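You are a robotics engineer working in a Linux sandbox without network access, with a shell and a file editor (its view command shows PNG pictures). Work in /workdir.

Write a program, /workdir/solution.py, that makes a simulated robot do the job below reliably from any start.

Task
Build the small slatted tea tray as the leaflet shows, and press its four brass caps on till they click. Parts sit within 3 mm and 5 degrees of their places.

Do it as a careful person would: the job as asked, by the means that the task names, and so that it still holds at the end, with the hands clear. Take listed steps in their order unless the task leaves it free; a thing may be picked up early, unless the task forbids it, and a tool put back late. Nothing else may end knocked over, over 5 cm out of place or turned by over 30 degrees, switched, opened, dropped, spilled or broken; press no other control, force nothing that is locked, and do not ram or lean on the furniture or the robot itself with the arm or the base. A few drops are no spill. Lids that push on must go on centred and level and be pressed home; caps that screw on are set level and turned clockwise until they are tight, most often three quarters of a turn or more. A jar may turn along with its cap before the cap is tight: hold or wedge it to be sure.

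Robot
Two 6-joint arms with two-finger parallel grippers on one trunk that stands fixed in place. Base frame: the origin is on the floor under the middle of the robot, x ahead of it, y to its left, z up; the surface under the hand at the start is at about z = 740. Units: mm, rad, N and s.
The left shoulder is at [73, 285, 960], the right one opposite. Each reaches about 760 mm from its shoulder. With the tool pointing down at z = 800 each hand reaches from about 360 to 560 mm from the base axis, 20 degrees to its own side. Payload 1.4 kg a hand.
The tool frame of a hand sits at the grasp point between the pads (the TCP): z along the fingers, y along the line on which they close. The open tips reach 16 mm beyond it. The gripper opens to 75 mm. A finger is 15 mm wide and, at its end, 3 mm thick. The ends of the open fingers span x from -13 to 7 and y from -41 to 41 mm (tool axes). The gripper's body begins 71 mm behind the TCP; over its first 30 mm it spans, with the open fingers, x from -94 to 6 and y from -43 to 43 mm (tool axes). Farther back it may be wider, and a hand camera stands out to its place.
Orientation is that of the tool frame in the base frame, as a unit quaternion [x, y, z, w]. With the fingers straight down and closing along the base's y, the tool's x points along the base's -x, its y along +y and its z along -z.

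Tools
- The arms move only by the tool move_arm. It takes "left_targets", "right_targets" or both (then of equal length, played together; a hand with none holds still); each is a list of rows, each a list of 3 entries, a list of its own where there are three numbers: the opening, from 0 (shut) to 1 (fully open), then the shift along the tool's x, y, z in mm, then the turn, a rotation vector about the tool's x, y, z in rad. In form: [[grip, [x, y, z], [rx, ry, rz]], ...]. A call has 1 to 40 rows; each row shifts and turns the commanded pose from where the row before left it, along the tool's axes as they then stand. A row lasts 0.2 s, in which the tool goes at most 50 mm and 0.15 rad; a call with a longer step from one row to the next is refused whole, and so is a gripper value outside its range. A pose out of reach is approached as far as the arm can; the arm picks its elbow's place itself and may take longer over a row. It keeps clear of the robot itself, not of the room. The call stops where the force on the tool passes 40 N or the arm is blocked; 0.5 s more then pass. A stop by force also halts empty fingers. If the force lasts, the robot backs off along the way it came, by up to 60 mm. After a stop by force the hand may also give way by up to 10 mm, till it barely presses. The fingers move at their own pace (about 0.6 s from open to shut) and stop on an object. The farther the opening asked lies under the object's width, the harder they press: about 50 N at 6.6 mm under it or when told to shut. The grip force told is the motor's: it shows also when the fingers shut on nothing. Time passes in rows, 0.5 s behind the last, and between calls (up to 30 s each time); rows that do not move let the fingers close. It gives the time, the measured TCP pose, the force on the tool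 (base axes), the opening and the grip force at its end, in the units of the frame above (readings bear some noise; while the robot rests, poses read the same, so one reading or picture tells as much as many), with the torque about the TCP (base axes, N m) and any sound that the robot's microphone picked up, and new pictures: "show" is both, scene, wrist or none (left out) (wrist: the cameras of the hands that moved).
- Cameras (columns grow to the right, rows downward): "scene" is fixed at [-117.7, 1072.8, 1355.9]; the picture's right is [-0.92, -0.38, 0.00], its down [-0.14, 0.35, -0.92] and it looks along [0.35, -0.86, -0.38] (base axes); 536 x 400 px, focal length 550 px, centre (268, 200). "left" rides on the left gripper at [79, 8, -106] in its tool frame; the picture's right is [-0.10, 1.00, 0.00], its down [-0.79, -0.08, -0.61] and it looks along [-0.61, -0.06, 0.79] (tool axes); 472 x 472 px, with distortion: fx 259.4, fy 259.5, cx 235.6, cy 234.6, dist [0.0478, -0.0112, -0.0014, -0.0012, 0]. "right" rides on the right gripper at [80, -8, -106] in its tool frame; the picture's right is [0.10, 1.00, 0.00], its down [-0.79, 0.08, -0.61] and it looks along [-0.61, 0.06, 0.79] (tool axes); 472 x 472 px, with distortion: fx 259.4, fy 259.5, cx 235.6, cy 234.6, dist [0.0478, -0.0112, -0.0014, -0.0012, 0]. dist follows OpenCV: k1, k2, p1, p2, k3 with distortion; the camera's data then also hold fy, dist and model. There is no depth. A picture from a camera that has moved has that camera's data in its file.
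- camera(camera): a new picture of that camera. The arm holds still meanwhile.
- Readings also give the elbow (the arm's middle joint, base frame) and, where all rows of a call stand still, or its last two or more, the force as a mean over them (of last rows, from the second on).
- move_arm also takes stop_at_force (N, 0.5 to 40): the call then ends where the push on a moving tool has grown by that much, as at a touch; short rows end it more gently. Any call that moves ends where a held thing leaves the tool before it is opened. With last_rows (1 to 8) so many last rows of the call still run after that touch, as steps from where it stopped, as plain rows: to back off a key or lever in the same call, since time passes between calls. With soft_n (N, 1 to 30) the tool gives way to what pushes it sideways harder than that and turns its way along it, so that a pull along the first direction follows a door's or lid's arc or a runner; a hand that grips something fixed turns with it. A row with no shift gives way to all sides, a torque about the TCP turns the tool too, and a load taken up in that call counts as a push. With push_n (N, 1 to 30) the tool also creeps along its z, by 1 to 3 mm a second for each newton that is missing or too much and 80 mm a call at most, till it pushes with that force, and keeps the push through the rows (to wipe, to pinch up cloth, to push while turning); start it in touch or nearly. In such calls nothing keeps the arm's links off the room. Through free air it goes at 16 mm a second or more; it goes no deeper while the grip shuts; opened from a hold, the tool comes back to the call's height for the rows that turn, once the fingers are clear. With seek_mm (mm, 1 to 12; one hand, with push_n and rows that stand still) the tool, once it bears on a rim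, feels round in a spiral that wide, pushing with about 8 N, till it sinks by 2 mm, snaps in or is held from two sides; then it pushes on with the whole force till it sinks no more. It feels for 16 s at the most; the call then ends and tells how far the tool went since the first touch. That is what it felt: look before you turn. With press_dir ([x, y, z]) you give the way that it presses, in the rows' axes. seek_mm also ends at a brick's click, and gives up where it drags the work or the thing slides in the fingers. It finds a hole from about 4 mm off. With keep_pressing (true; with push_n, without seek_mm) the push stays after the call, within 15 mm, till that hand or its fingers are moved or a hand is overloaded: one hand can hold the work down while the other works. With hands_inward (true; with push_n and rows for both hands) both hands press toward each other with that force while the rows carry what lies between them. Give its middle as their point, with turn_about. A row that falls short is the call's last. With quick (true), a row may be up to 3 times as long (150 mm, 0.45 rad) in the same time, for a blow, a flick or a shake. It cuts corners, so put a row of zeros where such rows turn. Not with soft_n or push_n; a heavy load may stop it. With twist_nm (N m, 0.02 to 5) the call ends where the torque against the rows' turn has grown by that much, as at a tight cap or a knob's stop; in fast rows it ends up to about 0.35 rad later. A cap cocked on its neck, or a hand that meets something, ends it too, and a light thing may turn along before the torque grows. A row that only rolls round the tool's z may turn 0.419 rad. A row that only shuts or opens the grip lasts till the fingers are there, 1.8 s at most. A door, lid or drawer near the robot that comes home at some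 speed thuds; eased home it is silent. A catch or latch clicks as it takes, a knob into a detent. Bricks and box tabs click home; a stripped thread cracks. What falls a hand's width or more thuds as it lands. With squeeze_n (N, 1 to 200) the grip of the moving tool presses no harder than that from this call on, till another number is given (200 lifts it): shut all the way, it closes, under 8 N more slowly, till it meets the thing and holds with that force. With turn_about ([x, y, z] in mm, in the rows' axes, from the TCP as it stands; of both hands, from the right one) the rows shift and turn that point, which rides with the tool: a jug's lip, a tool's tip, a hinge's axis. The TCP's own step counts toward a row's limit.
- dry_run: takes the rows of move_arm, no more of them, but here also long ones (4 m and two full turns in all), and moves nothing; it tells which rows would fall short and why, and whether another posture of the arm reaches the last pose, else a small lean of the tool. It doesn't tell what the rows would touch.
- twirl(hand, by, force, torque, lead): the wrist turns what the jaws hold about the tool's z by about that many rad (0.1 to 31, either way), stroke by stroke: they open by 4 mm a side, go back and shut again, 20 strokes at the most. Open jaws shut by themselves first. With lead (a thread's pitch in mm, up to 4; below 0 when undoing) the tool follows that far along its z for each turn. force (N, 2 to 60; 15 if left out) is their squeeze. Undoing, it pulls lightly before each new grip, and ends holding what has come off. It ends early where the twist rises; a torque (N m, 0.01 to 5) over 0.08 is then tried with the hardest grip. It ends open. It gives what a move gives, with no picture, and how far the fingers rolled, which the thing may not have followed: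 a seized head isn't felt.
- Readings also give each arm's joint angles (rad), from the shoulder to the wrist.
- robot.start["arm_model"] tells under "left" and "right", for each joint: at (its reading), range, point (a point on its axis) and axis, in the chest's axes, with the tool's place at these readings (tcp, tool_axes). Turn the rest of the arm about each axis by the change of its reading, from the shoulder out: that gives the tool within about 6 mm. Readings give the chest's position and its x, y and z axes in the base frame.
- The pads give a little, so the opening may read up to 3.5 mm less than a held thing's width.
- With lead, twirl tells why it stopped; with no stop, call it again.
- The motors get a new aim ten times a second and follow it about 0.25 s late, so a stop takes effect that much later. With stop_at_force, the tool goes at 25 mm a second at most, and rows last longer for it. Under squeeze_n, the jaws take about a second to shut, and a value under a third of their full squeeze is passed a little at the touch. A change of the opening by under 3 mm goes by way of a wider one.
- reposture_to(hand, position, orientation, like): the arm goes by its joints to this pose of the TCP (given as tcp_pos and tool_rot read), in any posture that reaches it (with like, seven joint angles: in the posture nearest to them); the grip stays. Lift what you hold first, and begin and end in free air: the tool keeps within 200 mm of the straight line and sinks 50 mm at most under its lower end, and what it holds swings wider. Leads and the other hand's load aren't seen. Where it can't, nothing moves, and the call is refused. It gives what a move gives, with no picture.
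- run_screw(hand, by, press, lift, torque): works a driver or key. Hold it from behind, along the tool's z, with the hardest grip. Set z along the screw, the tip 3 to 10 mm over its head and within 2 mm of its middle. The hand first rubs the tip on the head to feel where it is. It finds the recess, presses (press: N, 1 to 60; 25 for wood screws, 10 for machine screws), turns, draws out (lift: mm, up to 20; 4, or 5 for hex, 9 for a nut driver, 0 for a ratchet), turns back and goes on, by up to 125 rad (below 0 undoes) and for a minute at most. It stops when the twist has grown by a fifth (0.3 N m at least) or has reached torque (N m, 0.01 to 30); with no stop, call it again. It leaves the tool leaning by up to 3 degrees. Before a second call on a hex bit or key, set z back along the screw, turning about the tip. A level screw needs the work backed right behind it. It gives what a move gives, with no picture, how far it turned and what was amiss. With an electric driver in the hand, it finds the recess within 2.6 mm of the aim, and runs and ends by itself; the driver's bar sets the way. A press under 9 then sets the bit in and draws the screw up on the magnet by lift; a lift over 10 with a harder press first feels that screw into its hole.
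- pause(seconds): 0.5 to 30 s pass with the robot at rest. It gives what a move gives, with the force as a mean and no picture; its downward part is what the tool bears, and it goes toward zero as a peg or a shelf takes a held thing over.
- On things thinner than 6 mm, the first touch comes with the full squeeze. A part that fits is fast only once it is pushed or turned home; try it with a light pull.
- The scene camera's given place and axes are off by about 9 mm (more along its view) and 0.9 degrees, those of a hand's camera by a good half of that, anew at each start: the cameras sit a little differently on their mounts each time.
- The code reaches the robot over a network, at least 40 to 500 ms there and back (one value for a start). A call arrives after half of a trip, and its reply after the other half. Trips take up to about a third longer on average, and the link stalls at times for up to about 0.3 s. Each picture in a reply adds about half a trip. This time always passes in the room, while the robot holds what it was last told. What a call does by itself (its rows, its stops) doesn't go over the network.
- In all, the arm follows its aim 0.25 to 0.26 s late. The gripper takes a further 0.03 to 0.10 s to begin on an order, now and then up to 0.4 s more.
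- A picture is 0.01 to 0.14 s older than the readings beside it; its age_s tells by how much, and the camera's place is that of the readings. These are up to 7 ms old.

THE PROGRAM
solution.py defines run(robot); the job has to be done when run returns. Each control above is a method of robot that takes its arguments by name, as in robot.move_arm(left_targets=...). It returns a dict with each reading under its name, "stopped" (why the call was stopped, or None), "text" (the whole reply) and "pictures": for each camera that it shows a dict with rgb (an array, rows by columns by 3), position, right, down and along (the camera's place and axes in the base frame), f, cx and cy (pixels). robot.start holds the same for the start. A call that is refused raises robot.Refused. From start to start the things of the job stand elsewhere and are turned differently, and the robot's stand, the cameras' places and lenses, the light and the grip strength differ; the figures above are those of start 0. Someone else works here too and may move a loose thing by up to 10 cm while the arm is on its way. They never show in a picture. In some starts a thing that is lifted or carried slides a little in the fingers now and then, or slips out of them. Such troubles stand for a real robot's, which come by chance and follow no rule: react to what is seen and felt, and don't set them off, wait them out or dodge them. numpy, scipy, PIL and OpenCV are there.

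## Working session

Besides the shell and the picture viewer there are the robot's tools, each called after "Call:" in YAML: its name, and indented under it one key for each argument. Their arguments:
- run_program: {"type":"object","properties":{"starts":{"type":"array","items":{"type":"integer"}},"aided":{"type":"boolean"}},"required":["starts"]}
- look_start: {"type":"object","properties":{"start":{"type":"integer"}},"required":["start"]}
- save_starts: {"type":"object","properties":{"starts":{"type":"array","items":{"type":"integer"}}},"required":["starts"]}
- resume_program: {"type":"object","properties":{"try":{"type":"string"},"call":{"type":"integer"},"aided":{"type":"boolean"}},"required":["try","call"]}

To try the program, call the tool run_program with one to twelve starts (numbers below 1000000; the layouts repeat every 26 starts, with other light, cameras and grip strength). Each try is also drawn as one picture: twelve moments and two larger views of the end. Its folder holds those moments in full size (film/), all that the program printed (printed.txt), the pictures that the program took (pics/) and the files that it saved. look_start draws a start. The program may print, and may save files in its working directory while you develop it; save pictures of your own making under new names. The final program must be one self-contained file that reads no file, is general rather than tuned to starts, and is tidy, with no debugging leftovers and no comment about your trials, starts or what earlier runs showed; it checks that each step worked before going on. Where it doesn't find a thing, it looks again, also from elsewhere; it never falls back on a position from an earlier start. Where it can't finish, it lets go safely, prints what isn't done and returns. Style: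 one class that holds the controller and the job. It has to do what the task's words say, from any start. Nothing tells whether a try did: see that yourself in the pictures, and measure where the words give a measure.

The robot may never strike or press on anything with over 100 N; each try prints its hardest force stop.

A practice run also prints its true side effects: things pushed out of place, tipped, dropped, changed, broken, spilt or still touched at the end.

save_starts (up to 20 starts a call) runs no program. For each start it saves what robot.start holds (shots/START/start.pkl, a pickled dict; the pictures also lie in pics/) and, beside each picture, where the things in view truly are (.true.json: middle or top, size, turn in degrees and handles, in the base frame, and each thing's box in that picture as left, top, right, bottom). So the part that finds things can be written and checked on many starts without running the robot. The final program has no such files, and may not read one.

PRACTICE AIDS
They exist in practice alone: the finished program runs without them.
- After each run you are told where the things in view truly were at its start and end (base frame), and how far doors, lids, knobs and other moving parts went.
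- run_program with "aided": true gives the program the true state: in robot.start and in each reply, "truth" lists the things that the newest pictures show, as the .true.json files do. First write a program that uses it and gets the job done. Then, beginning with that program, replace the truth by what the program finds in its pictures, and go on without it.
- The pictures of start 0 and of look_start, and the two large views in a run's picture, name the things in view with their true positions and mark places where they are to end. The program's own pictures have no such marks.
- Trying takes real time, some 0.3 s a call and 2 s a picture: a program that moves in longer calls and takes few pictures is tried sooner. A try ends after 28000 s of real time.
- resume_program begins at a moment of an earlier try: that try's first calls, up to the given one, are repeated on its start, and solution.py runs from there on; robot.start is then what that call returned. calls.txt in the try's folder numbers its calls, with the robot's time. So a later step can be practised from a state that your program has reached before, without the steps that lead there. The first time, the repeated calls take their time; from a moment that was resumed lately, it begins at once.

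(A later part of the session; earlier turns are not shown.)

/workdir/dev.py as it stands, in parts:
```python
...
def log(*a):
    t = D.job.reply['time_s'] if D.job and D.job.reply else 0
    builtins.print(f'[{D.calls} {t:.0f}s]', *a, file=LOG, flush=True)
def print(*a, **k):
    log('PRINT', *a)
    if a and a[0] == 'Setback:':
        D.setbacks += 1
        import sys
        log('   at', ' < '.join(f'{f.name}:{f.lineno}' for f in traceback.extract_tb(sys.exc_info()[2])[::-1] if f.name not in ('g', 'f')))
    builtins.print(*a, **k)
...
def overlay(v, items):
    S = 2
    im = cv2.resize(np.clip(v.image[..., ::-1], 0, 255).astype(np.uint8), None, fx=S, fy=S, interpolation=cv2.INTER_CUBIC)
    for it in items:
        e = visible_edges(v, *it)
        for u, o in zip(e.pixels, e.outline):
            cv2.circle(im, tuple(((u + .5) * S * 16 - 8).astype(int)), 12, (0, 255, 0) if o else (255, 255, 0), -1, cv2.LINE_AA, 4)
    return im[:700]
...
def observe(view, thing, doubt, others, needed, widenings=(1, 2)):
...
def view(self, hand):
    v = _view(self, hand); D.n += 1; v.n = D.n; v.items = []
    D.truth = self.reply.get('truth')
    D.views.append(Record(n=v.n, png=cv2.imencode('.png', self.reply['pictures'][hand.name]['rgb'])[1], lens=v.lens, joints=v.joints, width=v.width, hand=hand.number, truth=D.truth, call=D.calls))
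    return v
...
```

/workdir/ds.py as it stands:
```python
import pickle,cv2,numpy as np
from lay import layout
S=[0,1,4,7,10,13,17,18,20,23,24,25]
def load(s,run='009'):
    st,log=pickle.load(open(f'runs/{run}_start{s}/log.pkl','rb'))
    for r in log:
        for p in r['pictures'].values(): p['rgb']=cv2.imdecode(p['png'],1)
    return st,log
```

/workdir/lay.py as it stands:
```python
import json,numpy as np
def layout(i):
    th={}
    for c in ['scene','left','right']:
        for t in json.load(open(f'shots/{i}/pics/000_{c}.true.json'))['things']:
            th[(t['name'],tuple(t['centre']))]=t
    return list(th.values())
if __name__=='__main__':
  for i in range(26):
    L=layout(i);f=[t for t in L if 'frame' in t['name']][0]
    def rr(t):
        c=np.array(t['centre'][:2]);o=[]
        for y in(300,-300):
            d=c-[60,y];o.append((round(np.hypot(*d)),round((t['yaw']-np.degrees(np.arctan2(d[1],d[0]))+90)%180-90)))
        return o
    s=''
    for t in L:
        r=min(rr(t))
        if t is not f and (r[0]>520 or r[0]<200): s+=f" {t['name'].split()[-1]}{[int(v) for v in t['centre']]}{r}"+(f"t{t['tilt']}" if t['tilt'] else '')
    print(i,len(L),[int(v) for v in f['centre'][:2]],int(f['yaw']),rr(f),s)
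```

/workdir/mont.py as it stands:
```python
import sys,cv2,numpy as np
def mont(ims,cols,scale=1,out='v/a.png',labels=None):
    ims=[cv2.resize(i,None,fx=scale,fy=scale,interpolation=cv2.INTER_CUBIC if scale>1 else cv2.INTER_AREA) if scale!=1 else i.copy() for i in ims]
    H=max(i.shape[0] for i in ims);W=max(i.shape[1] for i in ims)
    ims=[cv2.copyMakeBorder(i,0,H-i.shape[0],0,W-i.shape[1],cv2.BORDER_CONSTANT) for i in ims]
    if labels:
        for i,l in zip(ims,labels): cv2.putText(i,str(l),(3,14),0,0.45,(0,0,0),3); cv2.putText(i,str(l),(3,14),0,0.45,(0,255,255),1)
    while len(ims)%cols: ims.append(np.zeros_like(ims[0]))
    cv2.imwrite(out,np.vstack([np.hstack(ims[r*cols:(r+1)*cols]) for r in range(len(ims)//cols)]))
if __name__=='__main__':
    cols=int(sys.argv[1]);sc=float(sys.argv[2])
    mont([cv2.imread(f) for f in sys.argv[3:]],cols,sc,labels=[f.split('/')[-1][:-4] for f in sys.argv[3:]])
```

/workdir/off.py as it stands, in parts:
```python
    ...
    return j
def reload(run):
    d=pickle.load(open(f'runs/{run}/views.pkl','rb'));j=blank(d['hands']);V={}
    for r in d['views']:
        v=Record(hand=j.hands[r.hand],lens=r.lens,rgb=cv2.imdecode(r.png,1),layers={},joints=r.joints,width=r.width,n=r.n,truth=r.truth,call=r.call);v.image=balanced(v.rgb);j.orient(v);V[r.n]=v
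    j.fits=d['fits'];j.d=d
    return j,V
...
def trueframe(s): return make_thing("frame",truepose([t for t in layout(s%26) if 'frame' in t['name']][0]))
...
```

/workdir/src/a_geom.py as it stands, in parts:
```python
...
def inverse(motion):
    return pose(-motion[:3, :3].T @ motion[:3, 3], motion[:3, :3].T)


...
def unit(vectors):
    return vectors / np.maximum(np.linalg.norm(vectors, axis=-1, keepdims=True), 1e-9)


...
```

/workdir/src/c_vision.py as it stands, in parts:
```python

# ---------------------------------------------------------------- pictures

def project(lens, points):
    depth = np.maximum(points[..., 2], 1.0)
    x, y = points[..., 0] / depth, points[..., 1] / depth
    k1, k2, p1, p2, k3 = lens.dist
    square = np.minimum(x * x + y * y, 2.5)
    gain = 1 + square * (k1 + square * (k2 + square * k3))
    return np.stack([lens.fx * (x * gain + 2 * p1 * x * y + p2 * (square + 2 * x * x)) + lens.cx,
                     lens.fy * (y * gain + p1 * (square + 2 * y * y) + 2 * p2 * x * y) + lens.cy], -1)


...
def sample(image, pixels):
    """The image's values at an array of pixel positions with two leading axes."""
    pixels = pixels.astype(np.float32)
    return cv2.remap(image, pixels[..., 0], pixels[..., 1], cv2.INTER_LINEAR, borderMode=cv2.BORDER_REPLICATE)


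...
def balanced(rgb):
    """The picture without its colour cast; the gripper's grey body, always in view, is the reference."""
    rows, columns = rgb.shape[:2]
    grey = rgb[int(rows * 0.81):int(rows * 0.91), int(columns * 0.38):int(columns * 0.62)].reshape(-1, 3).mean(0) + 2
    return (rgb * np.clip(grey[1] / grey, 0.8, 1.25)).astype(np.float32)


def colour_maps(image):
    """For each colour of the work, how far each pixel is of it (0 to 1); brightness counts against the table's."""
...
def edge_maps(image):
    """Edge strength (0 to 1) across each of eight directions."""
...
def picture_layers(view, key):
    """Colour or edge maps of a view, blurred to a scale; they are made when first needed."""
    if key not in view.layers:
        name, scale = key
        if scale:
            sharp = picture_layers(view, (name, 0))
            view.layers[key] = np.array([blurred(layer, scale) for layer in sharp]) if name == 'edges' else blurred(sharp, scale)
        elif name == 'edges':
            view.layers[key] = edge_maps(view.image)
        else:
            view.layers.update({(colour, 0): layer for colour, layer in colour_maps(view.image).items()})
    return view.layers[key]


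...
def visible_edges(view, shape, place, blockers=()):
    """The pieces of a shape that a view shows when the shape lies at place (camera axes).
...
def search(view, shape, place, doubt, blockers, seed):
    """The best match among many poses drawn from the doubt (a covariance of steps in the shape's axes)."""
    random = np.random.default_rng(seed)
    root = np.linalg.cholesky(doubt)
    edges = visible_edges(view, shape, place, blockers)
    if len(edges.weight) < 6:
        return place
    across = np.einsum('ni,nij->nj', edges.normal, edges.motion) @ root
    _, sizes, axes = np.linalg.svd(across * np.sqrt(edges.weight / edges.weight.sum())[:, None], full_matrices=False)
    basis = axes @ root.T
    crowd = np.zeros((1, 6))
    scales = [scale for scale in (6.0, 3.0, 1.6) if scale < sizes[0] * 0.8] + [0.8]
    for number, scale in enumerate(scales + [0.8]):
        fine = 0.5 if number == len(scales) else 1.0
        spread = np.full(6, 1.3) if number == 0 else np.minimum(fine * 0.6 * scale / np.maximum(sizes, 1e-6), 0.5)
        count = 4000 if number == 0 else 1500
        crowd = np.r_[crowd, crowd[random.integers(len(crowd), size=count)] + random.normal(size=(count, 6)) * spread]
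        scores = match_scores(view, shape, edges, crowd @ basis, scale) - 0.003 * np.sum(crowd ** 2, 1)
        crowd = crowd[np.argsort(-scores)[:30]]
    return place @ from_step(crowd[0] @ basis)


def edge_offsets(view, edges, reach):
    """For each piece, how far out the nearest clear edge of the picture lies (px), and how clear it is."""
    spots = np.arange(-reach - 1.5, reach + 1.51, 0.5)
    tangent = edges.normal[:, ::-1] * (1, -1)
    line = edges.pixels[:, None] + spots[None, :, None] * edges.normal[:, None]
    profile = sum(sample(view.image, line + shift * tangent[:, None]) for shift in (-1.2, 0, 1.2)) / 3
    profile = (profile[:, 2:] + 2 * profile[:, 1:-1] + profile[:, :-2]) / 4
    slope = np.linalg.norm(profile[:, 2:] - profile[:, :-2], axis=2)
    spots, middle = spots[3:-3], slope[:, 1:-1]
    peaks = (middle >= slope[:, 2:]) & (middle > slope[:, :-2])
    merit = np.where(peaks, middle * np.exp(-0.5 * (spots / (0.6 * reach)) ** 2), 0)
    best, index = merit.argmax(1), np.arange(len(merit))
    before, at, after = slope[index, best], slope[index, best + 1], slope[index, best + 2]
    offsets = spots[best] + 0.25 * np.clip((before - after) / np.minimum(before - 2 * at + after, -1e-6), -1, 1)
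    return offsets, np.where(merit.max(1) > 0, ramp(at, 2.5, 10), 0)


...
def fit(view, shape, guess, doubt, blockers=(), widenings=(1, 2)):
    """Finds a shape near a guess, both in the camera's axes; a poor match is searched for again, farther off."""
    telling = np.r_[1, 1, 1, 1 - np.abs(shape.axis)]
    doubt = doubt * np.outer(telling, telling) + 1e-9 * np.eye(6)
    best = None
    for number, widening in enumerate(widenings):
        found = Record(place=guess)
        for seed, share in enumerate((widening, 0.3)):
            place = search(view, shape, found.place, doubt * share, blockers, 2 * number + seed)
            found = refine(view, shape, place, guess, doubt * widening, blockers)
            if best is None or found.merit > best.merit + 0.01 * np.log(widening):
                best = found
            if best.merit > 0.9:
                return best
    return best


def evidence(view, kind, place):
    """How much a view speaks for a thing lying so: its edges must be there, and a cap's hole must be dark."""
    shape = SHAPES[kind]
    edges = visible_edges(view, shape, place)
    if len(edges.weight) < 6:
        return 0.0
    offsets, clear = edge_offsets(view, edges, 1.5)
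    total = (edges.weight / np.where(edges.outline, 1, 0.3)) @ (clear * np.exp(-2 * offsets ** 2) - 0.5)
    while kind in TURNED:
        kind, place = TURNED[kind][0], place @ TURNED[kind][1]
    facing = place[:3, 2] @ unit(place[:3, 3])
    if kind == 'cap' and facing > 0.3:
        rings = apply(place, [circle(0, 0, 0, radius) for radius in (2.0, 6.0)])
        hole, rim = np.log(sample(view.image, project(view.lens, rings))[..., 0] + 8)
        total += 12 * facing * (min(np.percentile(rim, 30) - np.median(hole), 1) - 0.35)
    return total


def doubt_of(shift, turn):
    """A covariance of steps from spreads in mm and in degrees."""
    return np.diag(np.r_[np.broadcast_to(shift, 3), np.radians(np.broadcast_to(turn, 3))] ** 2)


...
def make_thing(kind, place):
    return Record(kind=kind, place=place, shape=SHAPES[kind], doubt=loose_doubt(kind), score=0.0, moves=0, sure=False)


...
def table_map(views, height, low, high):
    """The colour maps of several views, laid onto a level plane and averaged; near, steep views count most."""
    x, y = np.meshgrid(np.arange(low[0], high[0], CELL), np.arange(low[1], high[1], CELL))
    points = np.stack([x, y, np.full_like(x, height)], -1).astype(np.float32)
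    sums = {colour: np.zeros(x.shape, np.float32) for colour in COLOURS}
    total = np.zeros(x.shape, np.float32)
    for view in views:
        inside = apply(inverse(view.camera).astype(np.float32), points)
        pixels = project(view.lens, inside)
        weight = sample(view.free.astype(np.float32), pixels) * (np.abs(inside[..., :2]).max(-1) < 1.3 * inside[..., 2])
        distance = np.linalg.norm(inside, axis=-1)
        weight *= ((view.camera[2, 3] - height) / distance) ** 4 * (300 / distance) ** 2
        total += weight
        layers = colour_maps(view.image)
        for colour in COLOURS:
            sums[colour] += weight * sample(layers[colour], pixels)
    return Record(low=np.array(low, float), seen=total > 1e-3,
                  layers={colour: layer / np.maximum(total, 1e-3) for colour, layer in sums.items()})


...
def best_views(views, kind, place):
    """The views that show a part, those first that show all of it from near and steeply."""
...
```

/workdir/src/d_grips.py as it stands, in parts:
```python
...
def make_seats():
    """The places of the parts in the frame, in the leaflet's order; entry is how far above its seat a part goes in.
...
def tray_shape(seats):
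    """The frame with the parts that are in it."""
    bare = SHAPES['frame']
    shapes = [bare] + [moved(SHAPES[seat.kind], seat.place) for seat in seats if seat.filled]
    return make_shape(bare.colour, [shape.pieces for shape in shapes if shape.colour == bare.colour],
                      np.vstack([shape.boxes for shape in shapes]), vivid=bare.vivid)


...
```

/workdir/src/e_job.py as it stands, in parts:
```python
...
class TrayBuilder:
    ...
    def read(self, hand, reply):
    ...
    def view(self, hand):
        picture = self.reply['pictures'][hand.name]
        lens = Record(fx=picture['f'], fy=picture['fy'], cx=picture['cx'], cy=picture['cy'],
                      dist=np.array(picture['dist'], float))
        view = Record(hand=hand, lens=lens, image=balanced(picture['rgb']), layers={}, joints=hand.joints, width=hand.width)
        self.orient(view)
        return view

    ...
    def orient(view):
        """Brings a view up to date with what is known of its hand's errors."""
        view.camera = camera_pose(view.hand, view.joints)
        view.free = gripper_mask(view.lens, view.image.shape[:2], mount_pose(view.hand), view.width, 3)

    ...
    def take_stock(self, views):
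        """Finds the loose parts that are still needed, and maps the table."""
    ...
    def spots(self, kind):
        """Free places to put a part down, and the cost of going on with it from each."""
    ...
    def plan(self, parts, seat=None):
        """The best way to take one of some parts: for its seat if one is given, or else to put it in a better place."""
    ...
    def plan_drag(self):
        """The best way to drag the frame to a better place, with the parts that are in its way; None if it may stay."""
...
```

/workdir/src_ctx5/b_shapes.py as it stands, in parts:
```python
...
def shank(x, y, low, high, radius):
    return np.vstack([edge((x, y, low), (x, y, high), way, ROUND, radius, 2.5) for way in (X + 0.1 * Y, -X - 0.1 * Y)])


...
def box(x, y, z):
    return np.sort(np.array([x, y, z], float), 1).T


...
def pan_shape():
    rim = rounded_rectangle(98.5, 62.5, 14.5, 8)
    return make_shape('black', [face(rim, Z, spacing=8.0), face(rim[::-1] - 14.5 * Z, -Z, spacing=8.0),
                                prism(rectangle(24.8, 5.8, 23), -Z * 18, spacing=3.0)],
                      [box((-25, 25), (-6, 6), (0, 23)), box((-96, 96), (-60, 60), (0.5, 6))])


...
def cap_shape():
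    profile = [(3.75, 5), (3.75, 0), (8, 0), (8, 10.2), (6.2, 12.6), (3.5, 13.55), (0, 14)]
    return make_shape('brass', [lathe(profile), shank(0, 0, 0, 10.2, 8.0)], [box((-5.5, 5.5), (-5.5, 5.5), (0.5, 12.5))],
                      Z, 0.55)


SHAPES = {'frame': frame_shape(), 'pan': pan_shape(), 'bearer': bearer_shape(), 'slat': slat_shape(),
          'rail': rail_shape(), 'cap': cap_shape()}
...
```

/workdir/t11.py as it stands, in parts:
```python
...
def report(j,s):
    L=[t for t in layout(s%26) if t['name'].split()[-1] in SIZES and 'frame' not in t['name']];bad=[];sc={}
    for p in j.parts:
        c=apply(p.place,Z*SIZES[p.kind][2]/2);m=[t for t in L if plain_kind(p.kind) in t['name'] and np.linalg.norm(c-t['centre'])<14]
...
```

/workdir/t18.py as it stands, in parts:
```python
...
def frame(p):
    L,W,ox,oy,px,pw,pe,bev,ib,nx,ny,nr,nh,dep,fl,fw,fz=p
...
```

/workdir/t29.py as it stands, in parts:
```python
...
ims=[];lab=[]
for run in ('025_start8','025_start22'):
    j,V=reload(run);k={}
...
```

View /workdir/v/a.png

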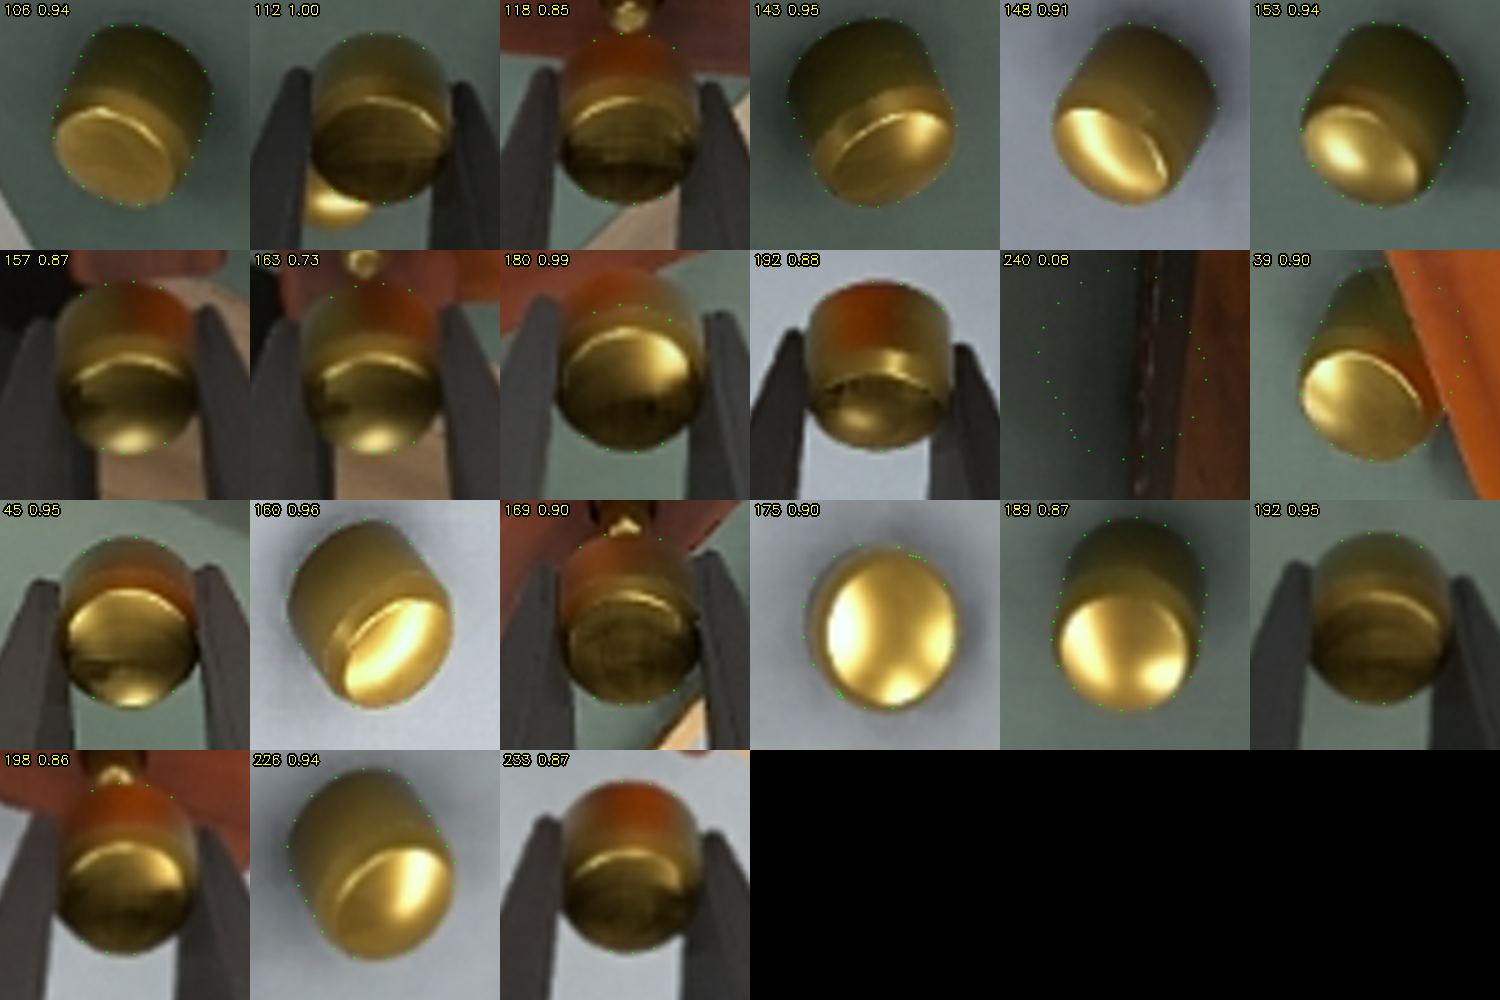

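```bash
cd /workdir && cat > t30.py <<'EOF'
exec(open('off.py').read())
rows=[]
seats=make_seats()
for run in ('025_start8','025_start22'):
    j,V=reload(run)
    for f in j.fits:
        if f.kind=='frame' and f.merit>0.83 and f.who!='examine':
            v=V[f.n]
            for s,fl in zip(seats,f.filled):
                if fl and s.kind=='cap':
                    T=inverse(v.camera)@f.place@s.place
                    e=visible_edges(v,SHAPES['cap'],T)
                    if len(e.weight)<15 or T[2,3]>230: continue
                    off,clear=edge_offsets(v,e,2.5)
                    # px per mm along normal
                    sc=259/T[2,3]
                    cosv=abs(T[:3,2]@unit(T[:3,3]))
                    for p,o,c,ol in zip(e.points,off,clear,e.outline):
                        rows.append((round(p[2],0) if abs(p[2]-5)>4.6 else 5,o/sc,c,ol,cosv,np.hypot(*p[:2])))
R=np.array(rows,float)
for z in np.unique(R[:,0]):
    for ol in (0,1):
      for lo,hi in ((0,.75),(.75,1)):
        m=(R[:,0]==z)&(R[:,2]>.9)&(R[:,3]==ol)&(R[:,4]>lo)&(R[:,4]<=hi)
        if m.sum()>5: print(z,ol,lo,m.sum(),'r',R[m,5].mean().round(1),np.percentile(R[m,1],[25,50,75]))
EOF
python3 t30.py
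```

```text
0.0 1 0 59 r 8.0 [-0.97 -0.61 -0.15]
0.0 1 0.75 76 r 8.0 [-0.95 -0.56 -0.09]
5.0 1 0 55 r 8.0 [-0.91 -0.35  0.35]
5.0 1 0.75 133 r 8.0 [-1.   -0.82  0.1 ]
10.0 1 0 23 r 8.0 [-0.73 -0.17  0.38]
10.0 1 0.75 153 r 8.0 [-0.46  0.08  0.9 ]
13.0 1 0 38 r 6.2 [-0.59 -0.1   0.42]
```

```bash
cd /workdir && grep STOCK runs/025_start22/log.txt | head -2 | cut -c1-520; sed -n '/^\[173 467s\] GRASP/,/^\[191 /p' runs/025_start22/log.txt | cut -c1-170;  sed -n '/^\[262 708s\] GRASP/,/^\[271 /p' runs/025_start22/log.txt | cut -c1-170; grep -h "picked" runs/025_start8/log.txt | awk '{printf "%s ", $NF}'
```

```text
[50 149s] STOCK pan[566, -350, 749]:0.79 slat[311, 305, 747]:1.07 slat[626, 170, 747]:1.06 slat[399, 271, 746]:1.05 rail[434, -263, 747]:1.04 rail[379, -263, 747]:1.02 slat[586, 257, 746]:1.00 bearer[543, 372, 745]:0.96 bearer[685, 343, 745]:0.95 slat[356, 271, 746]:0.94 slat[578, 22, 744]:0.93 cap[506, -208, 744]:0.84 cap[327, -414, 741]:0.78 cap[367, -474, 743]:0.73 cap[385, 12, 740]:0.72
[244 658s] STOCK slat[626, 170, 747]:1.07 rail[434, -263, 747]:1.04 rail[380, -262, 747]:1.02 cap[441, 218, 745]:0.98 slat[484, 237, 746]:0.95 cap[506, -207, 745]:0.85 cap[326, -414, 742]:0.77 cap[368, -474, 741]:0.75
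[173 467s] GRASP slat left cost 0.0 direct True at [399.  270.9 746.5] tool [-25.    0.   21.3] lean 0.0 side 0.0
[174 474s]   v78 loose slat mer 1.00 sup 1.00 col 1.00 n 98 moved [ 0.3 -0.1 -2. ] [ 0.2 -2.2 -0.1] sd [0.1 0.3 0.8] | err [-1.9  1.  -3.5] 
[176 477s]   v79 loose slat mer 0.99 sup 0.99 col 1.00 n 85 moved [ 0.2 -0.   0.6] [-0.   0.1  0.1] sd [0.1 0.3 0.7] | err [-1.9  1.2 -2.9] 
[179 482s]   closed 12.7 hold [-0.9  0.4  1.7] [0.7 1.9 0.6]
[180 483s]   v80 held slat mer 1.00 sup 1.00 col 1.00 n 38 moved [-0.6 -0.1  2.6] [ 0.2  2.3 -1.2] sd [0.1 0.1 1.2] | err [-2.6  1.4 -0.3] 
[180 483s]   picked True tips 1.6
[180 483s] INSERT slat [ 0.  52.5 32. ] q [-0.86, 0.72, 1.55, 0.87, -0.04, -0.78]
[181 490s]   v81 held slat mer 0.95 sup 0.93 col 1.00 n 38 moved [-0.   0.  -0.4] [-0.1 -0.4  0.2] sd [0.1 0.1 1.2] | err [-1.3 -0.8 -0.1] 
[181 490s]   v81 frame frame mer 0.96 sup 0.94 col 0.96 n 152 moved [-0.7  0.3 -2.9] [-0.5  0.3  0.1] sd [0.1 0.1 0.2] | err [-1.5 -0.  -1.1] 
[184 494s]   v82 held slat mer 1.00 sup 1.00 col 1.00 n 39 moved [0.1 0.  0.3] [-0.1 -0.1  0.1] sd [0.1 0.1 0.9] | err [-1.3 -0.6  0.1] 
[184 494s]   v82 frame frame mer 0.99 sup 0.99 col 1.00 n 96 moved [-0.2  0.3  0.6] [-0.1 -0.2  0.1] sd [0.1 0.2 0.2] | err [-1.8 -0.3 -0.5] 
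[188 505s]   enter slat #0 shift [-1.2  0.9] depth 12.8 F [-3.  4.  3.]
[189 506s]   release at [ 1.  -2.4  2.1] [ 12.2   2.8 179.1]
[191 509s]   v83 frame frame mer 0.95 sup 0.93 col 0.87 n 139 moved [1.2 1.  2.7] [ 2.1 -0.3  0.1] sd [0.1 0.2 0.2] | err [-0.6 -0.2  2.2] 
[262 708s] GRASP slat left cost 2.1 direct True at [625.6 170.2 747.4] tool [25.9  3.4 22.9] lean -6.0 side 16.0
[263 712s]   v121 loose slat mer 0.97 sup 0.96 col 1.00 n 90 moved [-1.2 -0.9 -1.3] [-4.4  0.4 -0.1] sd [0.2 0.1 1.1] | err [ 0.8  0.1 -2. ] 
[265 714s]   v122 loose slat mer 0.91 sup 0.86 col 1.00 n 87 moved [0.7 0.7 2.4] [ 0.8 -0.7 -0.2] sd [0.1 0.1 0.8] | err [-0.1  0.7  0.3] 
[271 724s] PRINT Setback: the fingers closed to 0.0 mm on the slat
7.2 6.0 5.2 4.4 4.0 4.1 4.0 3.6 3.3 3.1 2.1 3.2 3.0 3.0 4.2 5.4 3.5 
```

```bash
cd /workdir && grep -n "^27[0-2]\|^26[5-9]" runs/025_start22/calls.txt | cut -c1-200 | head; python3 mont.py 2 0.6 runs/025_start22/v{121,122}.jpg runs/025_start22/v04{8,9}.jpg; sed -n '/^\[67 218s\] GRASP frame/,/^\[79 /p' runs/025_start22/log.txt | cut -c1-170
```

```text
265:265 714.5 s move_arm
266:266 716.4 s move_arm
267:267 718.4 s move_arm
268:268 720.2 s move_arm
269:269 721.5 s move_arm
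270:270 722.5 s move_arm
271:271 723.5 s move_arm
272:272 725.4 s move_arm
[67 218s] GRASP frame right cost 0.0 direct None at [489.5   5.2 740. ] tool [-30.   70.   44.3] lean 0.0 side 0.0
[69 229s]   v48 loose frame mer 0.98 sup 0.97 col 0.98 n 95 moved [0.3 0.1 0.2] [0.5 0.  0. ] sd [0.1 0.1 0.2] | err [-0.3  0.5  0.2] 
[71 232s]   v49 loose frame mer 0.98 sup 0.97 col 0.96 n 61 moved [ 0.2  0.2 -0. ] [-0.  -0.2 -0. ] sd [0.2 0.1 0.2] | err [-0.5  0.6  0.1] 
[75 238s]   closed 11.9 hold [0.6 0.8 0.4] [ 0.5  0.6 -0.2]
[79 249s]   v50 frame frame mer 0.97 sup 0.96 col 0.97 n 104 moved [-1.3  1.3  0.8] [0.5 0.2 0. ] sd [0.1 0.1 0.2] | err [-0.4 -2.1  0.9] 
```

View /workdir/v/a.png

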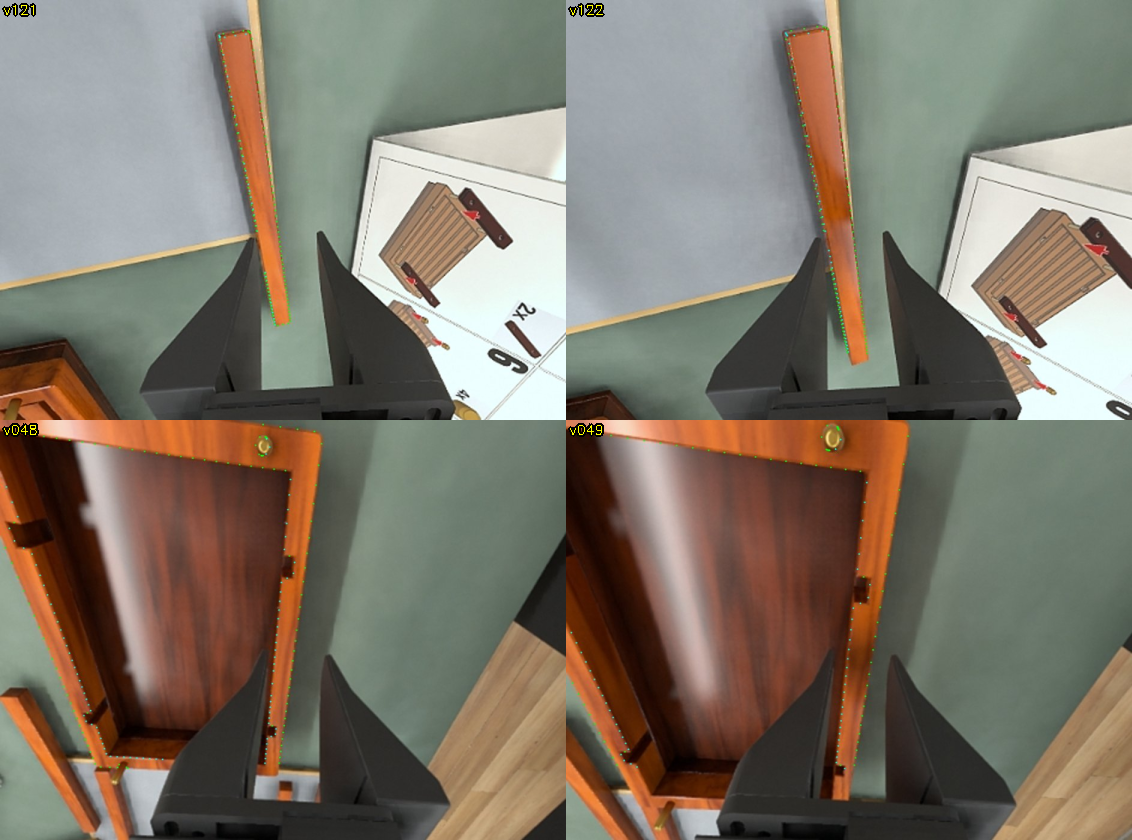

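View /workdir/runs/025_start22/film.png

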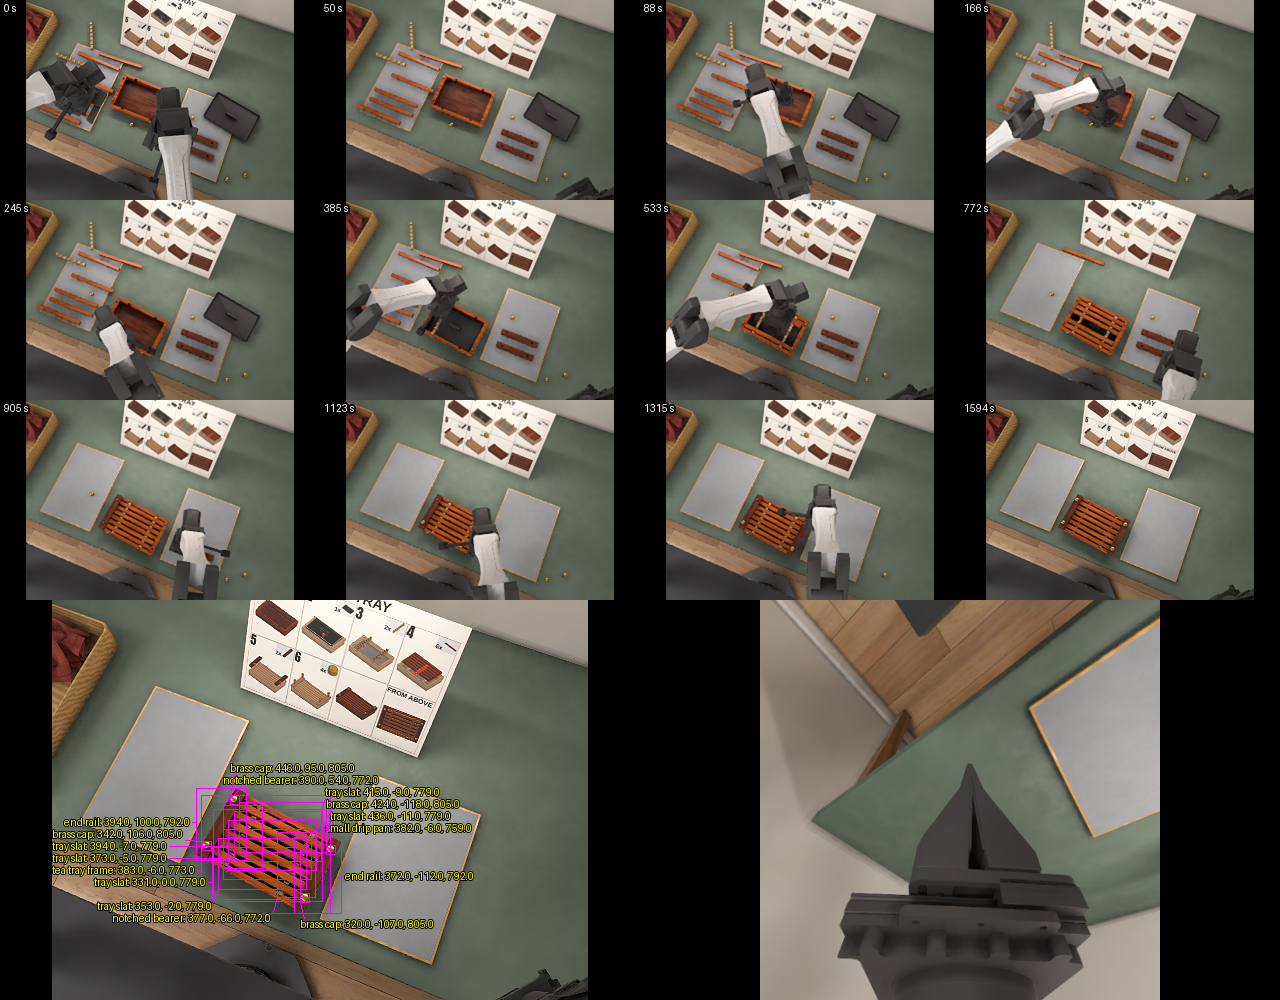

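```bash
cd /workdir && cat t11.py; python3 - <<'EOF'
import resource
def m(t): print(t,resource.getrusage(0).ru_maxrss//1024)
import numpy,cv2;m('imports')
exec(open('off.py').read());m('src')
j,V=reload('025_start2');V={n:v for n,v in V.items() if n<39};j.d=None;m('views')
j.frame=make_thing('frame',[f for f in j.fits if f.kind=='frame'][0].place)
j.take_stock([v for v in V.values() if v.width<5]);m('stock')
for h in j.hands: h.parked=False
j.plan_drag();m('drag')
j.spots('pan');m('spots pan')
j.spots('slat');m('spots slat')
j.spots('cap');m('spots cap')
j.plan([p for p in j.parts if p.kind=='slat']);m('plan')
EOF
```

```text
exec(open('off.py').read())
import ds
def old(s):
    hands,val=pickle.load(open('cal009.pkl','rb'))[s];j=blank(hands);V=[]
    for r in ds.load(s)[1]:
        if r['tag'] in('survey','cal'):
            h=hands[r['h']=='right'];p=r['pictures'][r['h']]
            v=Record(hand=h,lens=Record(fx=p['f'],fy=p['fy'],cx=p['cx'],cy=p['cy'],dist=np.array(p['dist'],float)),rgb=p['rgb'],image=balanced(p['rgb']),layers={},joints=r['q'],width=r[r['h']+'_gripper_width']);j.orient(v);V.append(v)
    j.frame=make_thing("frame",flat_pose(val[-3],val[-2],val[-4],val[-1]));return j,V
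def report(j,s):
    L=[t for t in layout(s%26) if t['name'].split()[-1] in SIZES and 'frame' not in t['name']];bad=[];sc={}
    for p in j.parts:
        c=apply(p.place,Z*SIZES[p.kind][2]/2);m=[t for t in L if plain_kind(p.kind) in t['name'] and np.linalg.norm(c-t['centre'])<14]
        if m: L.remove(m[0]);sc[p.kind]=min(sc.get(p.kind,9),round(float(p.score),2))
        else: bad.append((p.kind,c.round().tolist(),round(float(p.score),2)))
    print(s,'missed',[(t['name'],t['centre']) for t in L],'extra',bad,sc)
if __name__=='__main__':
  ims=[]
  for s in sys.argv[1:]:
    if '_' in s:
        j,V=reload(s);s=int(s.split('start')[1]);j.frame=trueframe(s);V=[v for n,v in V.items() if n<=38 and v.width<5]
    else: s=int(s);j,V=old(s)
    j.take_stock(V);ims.append(landpic(j.ground));report(j,s)
  mont(ims,5,.5)
imports 42
src 52
views 481
stock 481
drag 481
spots pan 481
spots slat 481
spots cap 481
plan 481
```

```bash
cd /workdir && sed -i 's/^def reload(run):/def reload(run,last=9999):/; s/    for r in d\[.views.\]:/    for r in d["views"][:last]:/' off.py && python3 - <<'EOF'
import resource
def m(t): print(t,resource.getrusage(0).ru_maxrss//1024)
exec(open('off.py').read());m('src')
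j,V=reload('025_start2',38);j.d=None;m('views')
j.frame=make_thing('frame',[f for f in j.fits if f.kind=='frame'][0].place)
j.take_stock([v for v in V.values() if v.width<5]);m('stock')
for h in j.hands: h.parked=False
j.plan_drag();m('drag')
j.spots('pan');m('spots pan')
j.spots('slat');m('spots slat')
j.spots('cap');m('spots cap')
j.plan([p for p in j.parts if p.kind=='slat']);m('plan')
for s in j.seats: s.filled=True
j.frame.shape=tray_shape(j.seats);print(len(j.frame.shape.pieces),len(j.frame.shape.boxes))
for n in (25,26,27): j.observe(V[n],j.frame,doubt_of(3,1),[],.7)
m('obs')
EOF
```

```text
src 52
views 231
stock 312
drag 312
spots pan 315
spots slat 315
spots cap 315
plan 315
2270 45
obs 413
```

```bash
cd /workdir && cp -r src src_ctx6 && python3 - <<'EOF'
import re
def sub(f,a,b,n=1):
    s=open(f).read();assert s.count(a)>=1,(f,a);assert n==0 or s.count(a)==n,(f,a,s.count(a));open(f,'w').write(s.replace(a,b))
C='src/c_vision.py';E='src/e_job.py';B='src/b_shapes.py';G='src/d_grips.py'
sub(C,'''    """Colour or edge maps of a view, blurred to a scale; they are made when first needed."""''','''    """A view's balanced image, or its colour or edge maps blurred to a scale; they are made when first needed."""''')
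sub(C,'''        elif name == 'edges':
            view.layers[key] = edge_maps(view.image)
        else:
            view.layers.update({(colour, 0): layer for colour, layer in colour_maps(view.image).items()})''','''        elif name == 'image':
            view.layers[key] = balanced(view.rgb)
        elif name == 'edges':
            view.layers[key] = edge_maps(picture_layers(view, IMAGE))
        else:
            view.layers.update({(colour, 0): layer for colour, layer in colour_maps(picture_layers(view, IMAGE)).items()})''')
sub(C,'''def project(lens, points):''','''IMAGE = ('image', 0)


def project(lens, points):''')
sub(C,"# ---------------------------------------------------------------- pictures\n\nIMAGE","# ---------------------------------------------------------------- pictures\n\nIMAGE")
sub(C,"sample(view.image, line","sample(picture_layers(view, IMAGE), line")
sub(C,"np.log(sample(view.image, project","np.log(sample(picture_layers(view, IMAGE), project")
sub(C,"layers = colour_maps(view.image)","layers = colour_maps(balanced(view.rgb))")
sub(C,'''    if len(edges.weight) < 6:
        return place
    across''','''    if len(edges.weight) < 6:
        return place
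    edges = Record(**{name: values[::len(values) // 400 + 1] for name, values in vars(edges).items()})
    across''')
sub(C,"best.merit + 0.01 * np.log(widening)","best.merit + 0.04 * np.log(widening)")
sub(E,"image=balanced(picture['rgb'])","rgb=picture['rgb']")
sub(E,"view.image.shape[:2]","view.rgb.shape[:2]")
sub(B,'''[box((-25, 25), (-6, 6), (0, 23)), box((-96, 96), (-60, 60), (0.5, 6))])''','''[box((-25, 25), (-6, 6), (0, 23)), box((-96, 96), (-60, 60), (0.5, 6))])''')
sub(B,"(3.75, 0), (8, 0), (8, 10.2)","(3.75, 0), (7.2, 0), (8, 0.8), (8, 10.2)")
sub(B,"shank(0, 0, 0, 10.2, 8.0)","shank(0, 0, 0.8, 10.2, 8.0)")
for f in ('dev.py','off.py'):
    s=open(f).read().replace('v.image[','balanced(v.rgb)[').replace(';v.image=balanced(v.rgb)','');open(f,'w').write(s)
s=open('t11.py').read().replace(",image=balanced(p['rgb'])","");open('t11.py','w').write(s)
EOF
cat > t31.py <<'EOF'
exec(open('t11.py').read().split("if __name__")[0])
run=sys.argv[1];j,V=reload(run,38);s=int(run.split('start')[1]);j.frame=trueframe(s);V=[v for n,v in V.items() if v.width<5]
_ex=j.examine
def ex(views,part,others):
    p0=part.place[:3,3].copy();_ex(views,part,others);print(part.kind,p0.round(),part.place[:3,3].round(),round(part.score,2),[v.n for v in best_views(views,part.kind,part.place)[:2]])
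j.examine=ex
j.take_stock(V);report(j,s)
EOF
python3 t31.py 025_start22 | grep -v "^cap\|^pan"
```

```text
slat [312. 306. 744.] [311. 305. 747.] 1.0 [2, 15]
slat [358. 270. 744.] [356. 271. 746.] 0.87 [2, 15]
slat [400. 272. 744.] [399. 271. 746.] 0.99 [5, 15]
slat [484. 236. 744.] [484. 237. 745.] 0.87 [5, 20]
slat [628. 170. 744.] [626. 170. 747.] 0.99 [8, 20]
slat [586. 258. 744.] [586. 257. 746.] 1.0 [20, 5]
slat [ 436. -282.  744.] [ 430. -289.  744.] 0.63 [16, 4]
slat [578.  22. 744.] [578.  22. 744.] 1.0 [28, 20]
slat [ 378. -276.  744.] [ 386. -280.  731.] 0.63 [16, 13]
slat [608. 276. 744.] [608. 276. 744.] 0.49 [20, 29]
rail [ 434. -262.  744.] [ 434. -263.  747.] 0.97 [16, 9]
rail [630. 146. 744.] [634. 153. 735.] 0.64 [8, 28]
rail [ 378. -262.  744.] [ 379. -263.  747.] 1.0 [16, 4]
rail [358. 292. 744.] [350. 289. 753.] 0.69 [2, 15]
rail [588. 280. 744.] [601. 271. 716.] 0.78 [20, 5]
rail [486. 258. 744.] [490. 261. 743.] 0.54 [5, 20]
bearer [688. 344. 744.] [685. 343. 745.] 0.95 [8, 7]
bearer [546. 374. 744.] [543. 372. 745.] 0.96 [5, 1]
bearer [292. 316. 744.] [299. 317. 740.] 0.58 [2, 1]
bearer [ 300. -308.  744.] [ 297. -311.  742.] 0.57 [13, 12]
bearer [ 368. -376.  744.] [ 373. -380.  739.] 0.51 [13, 12]
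bearer [402. 156. 744.] [402. 156. 744.] 0.4 [3, 2]
22 missed [('tray slat', [484.0, 235.0, 755.0])] extra [('slat', [578.0, 22.0, 751.0], 0.93)] {'pan': 0.78, 'slat': 0.94, 'rail': 1.02, 'bearer': 0.95, 'cap': 0.72}
```

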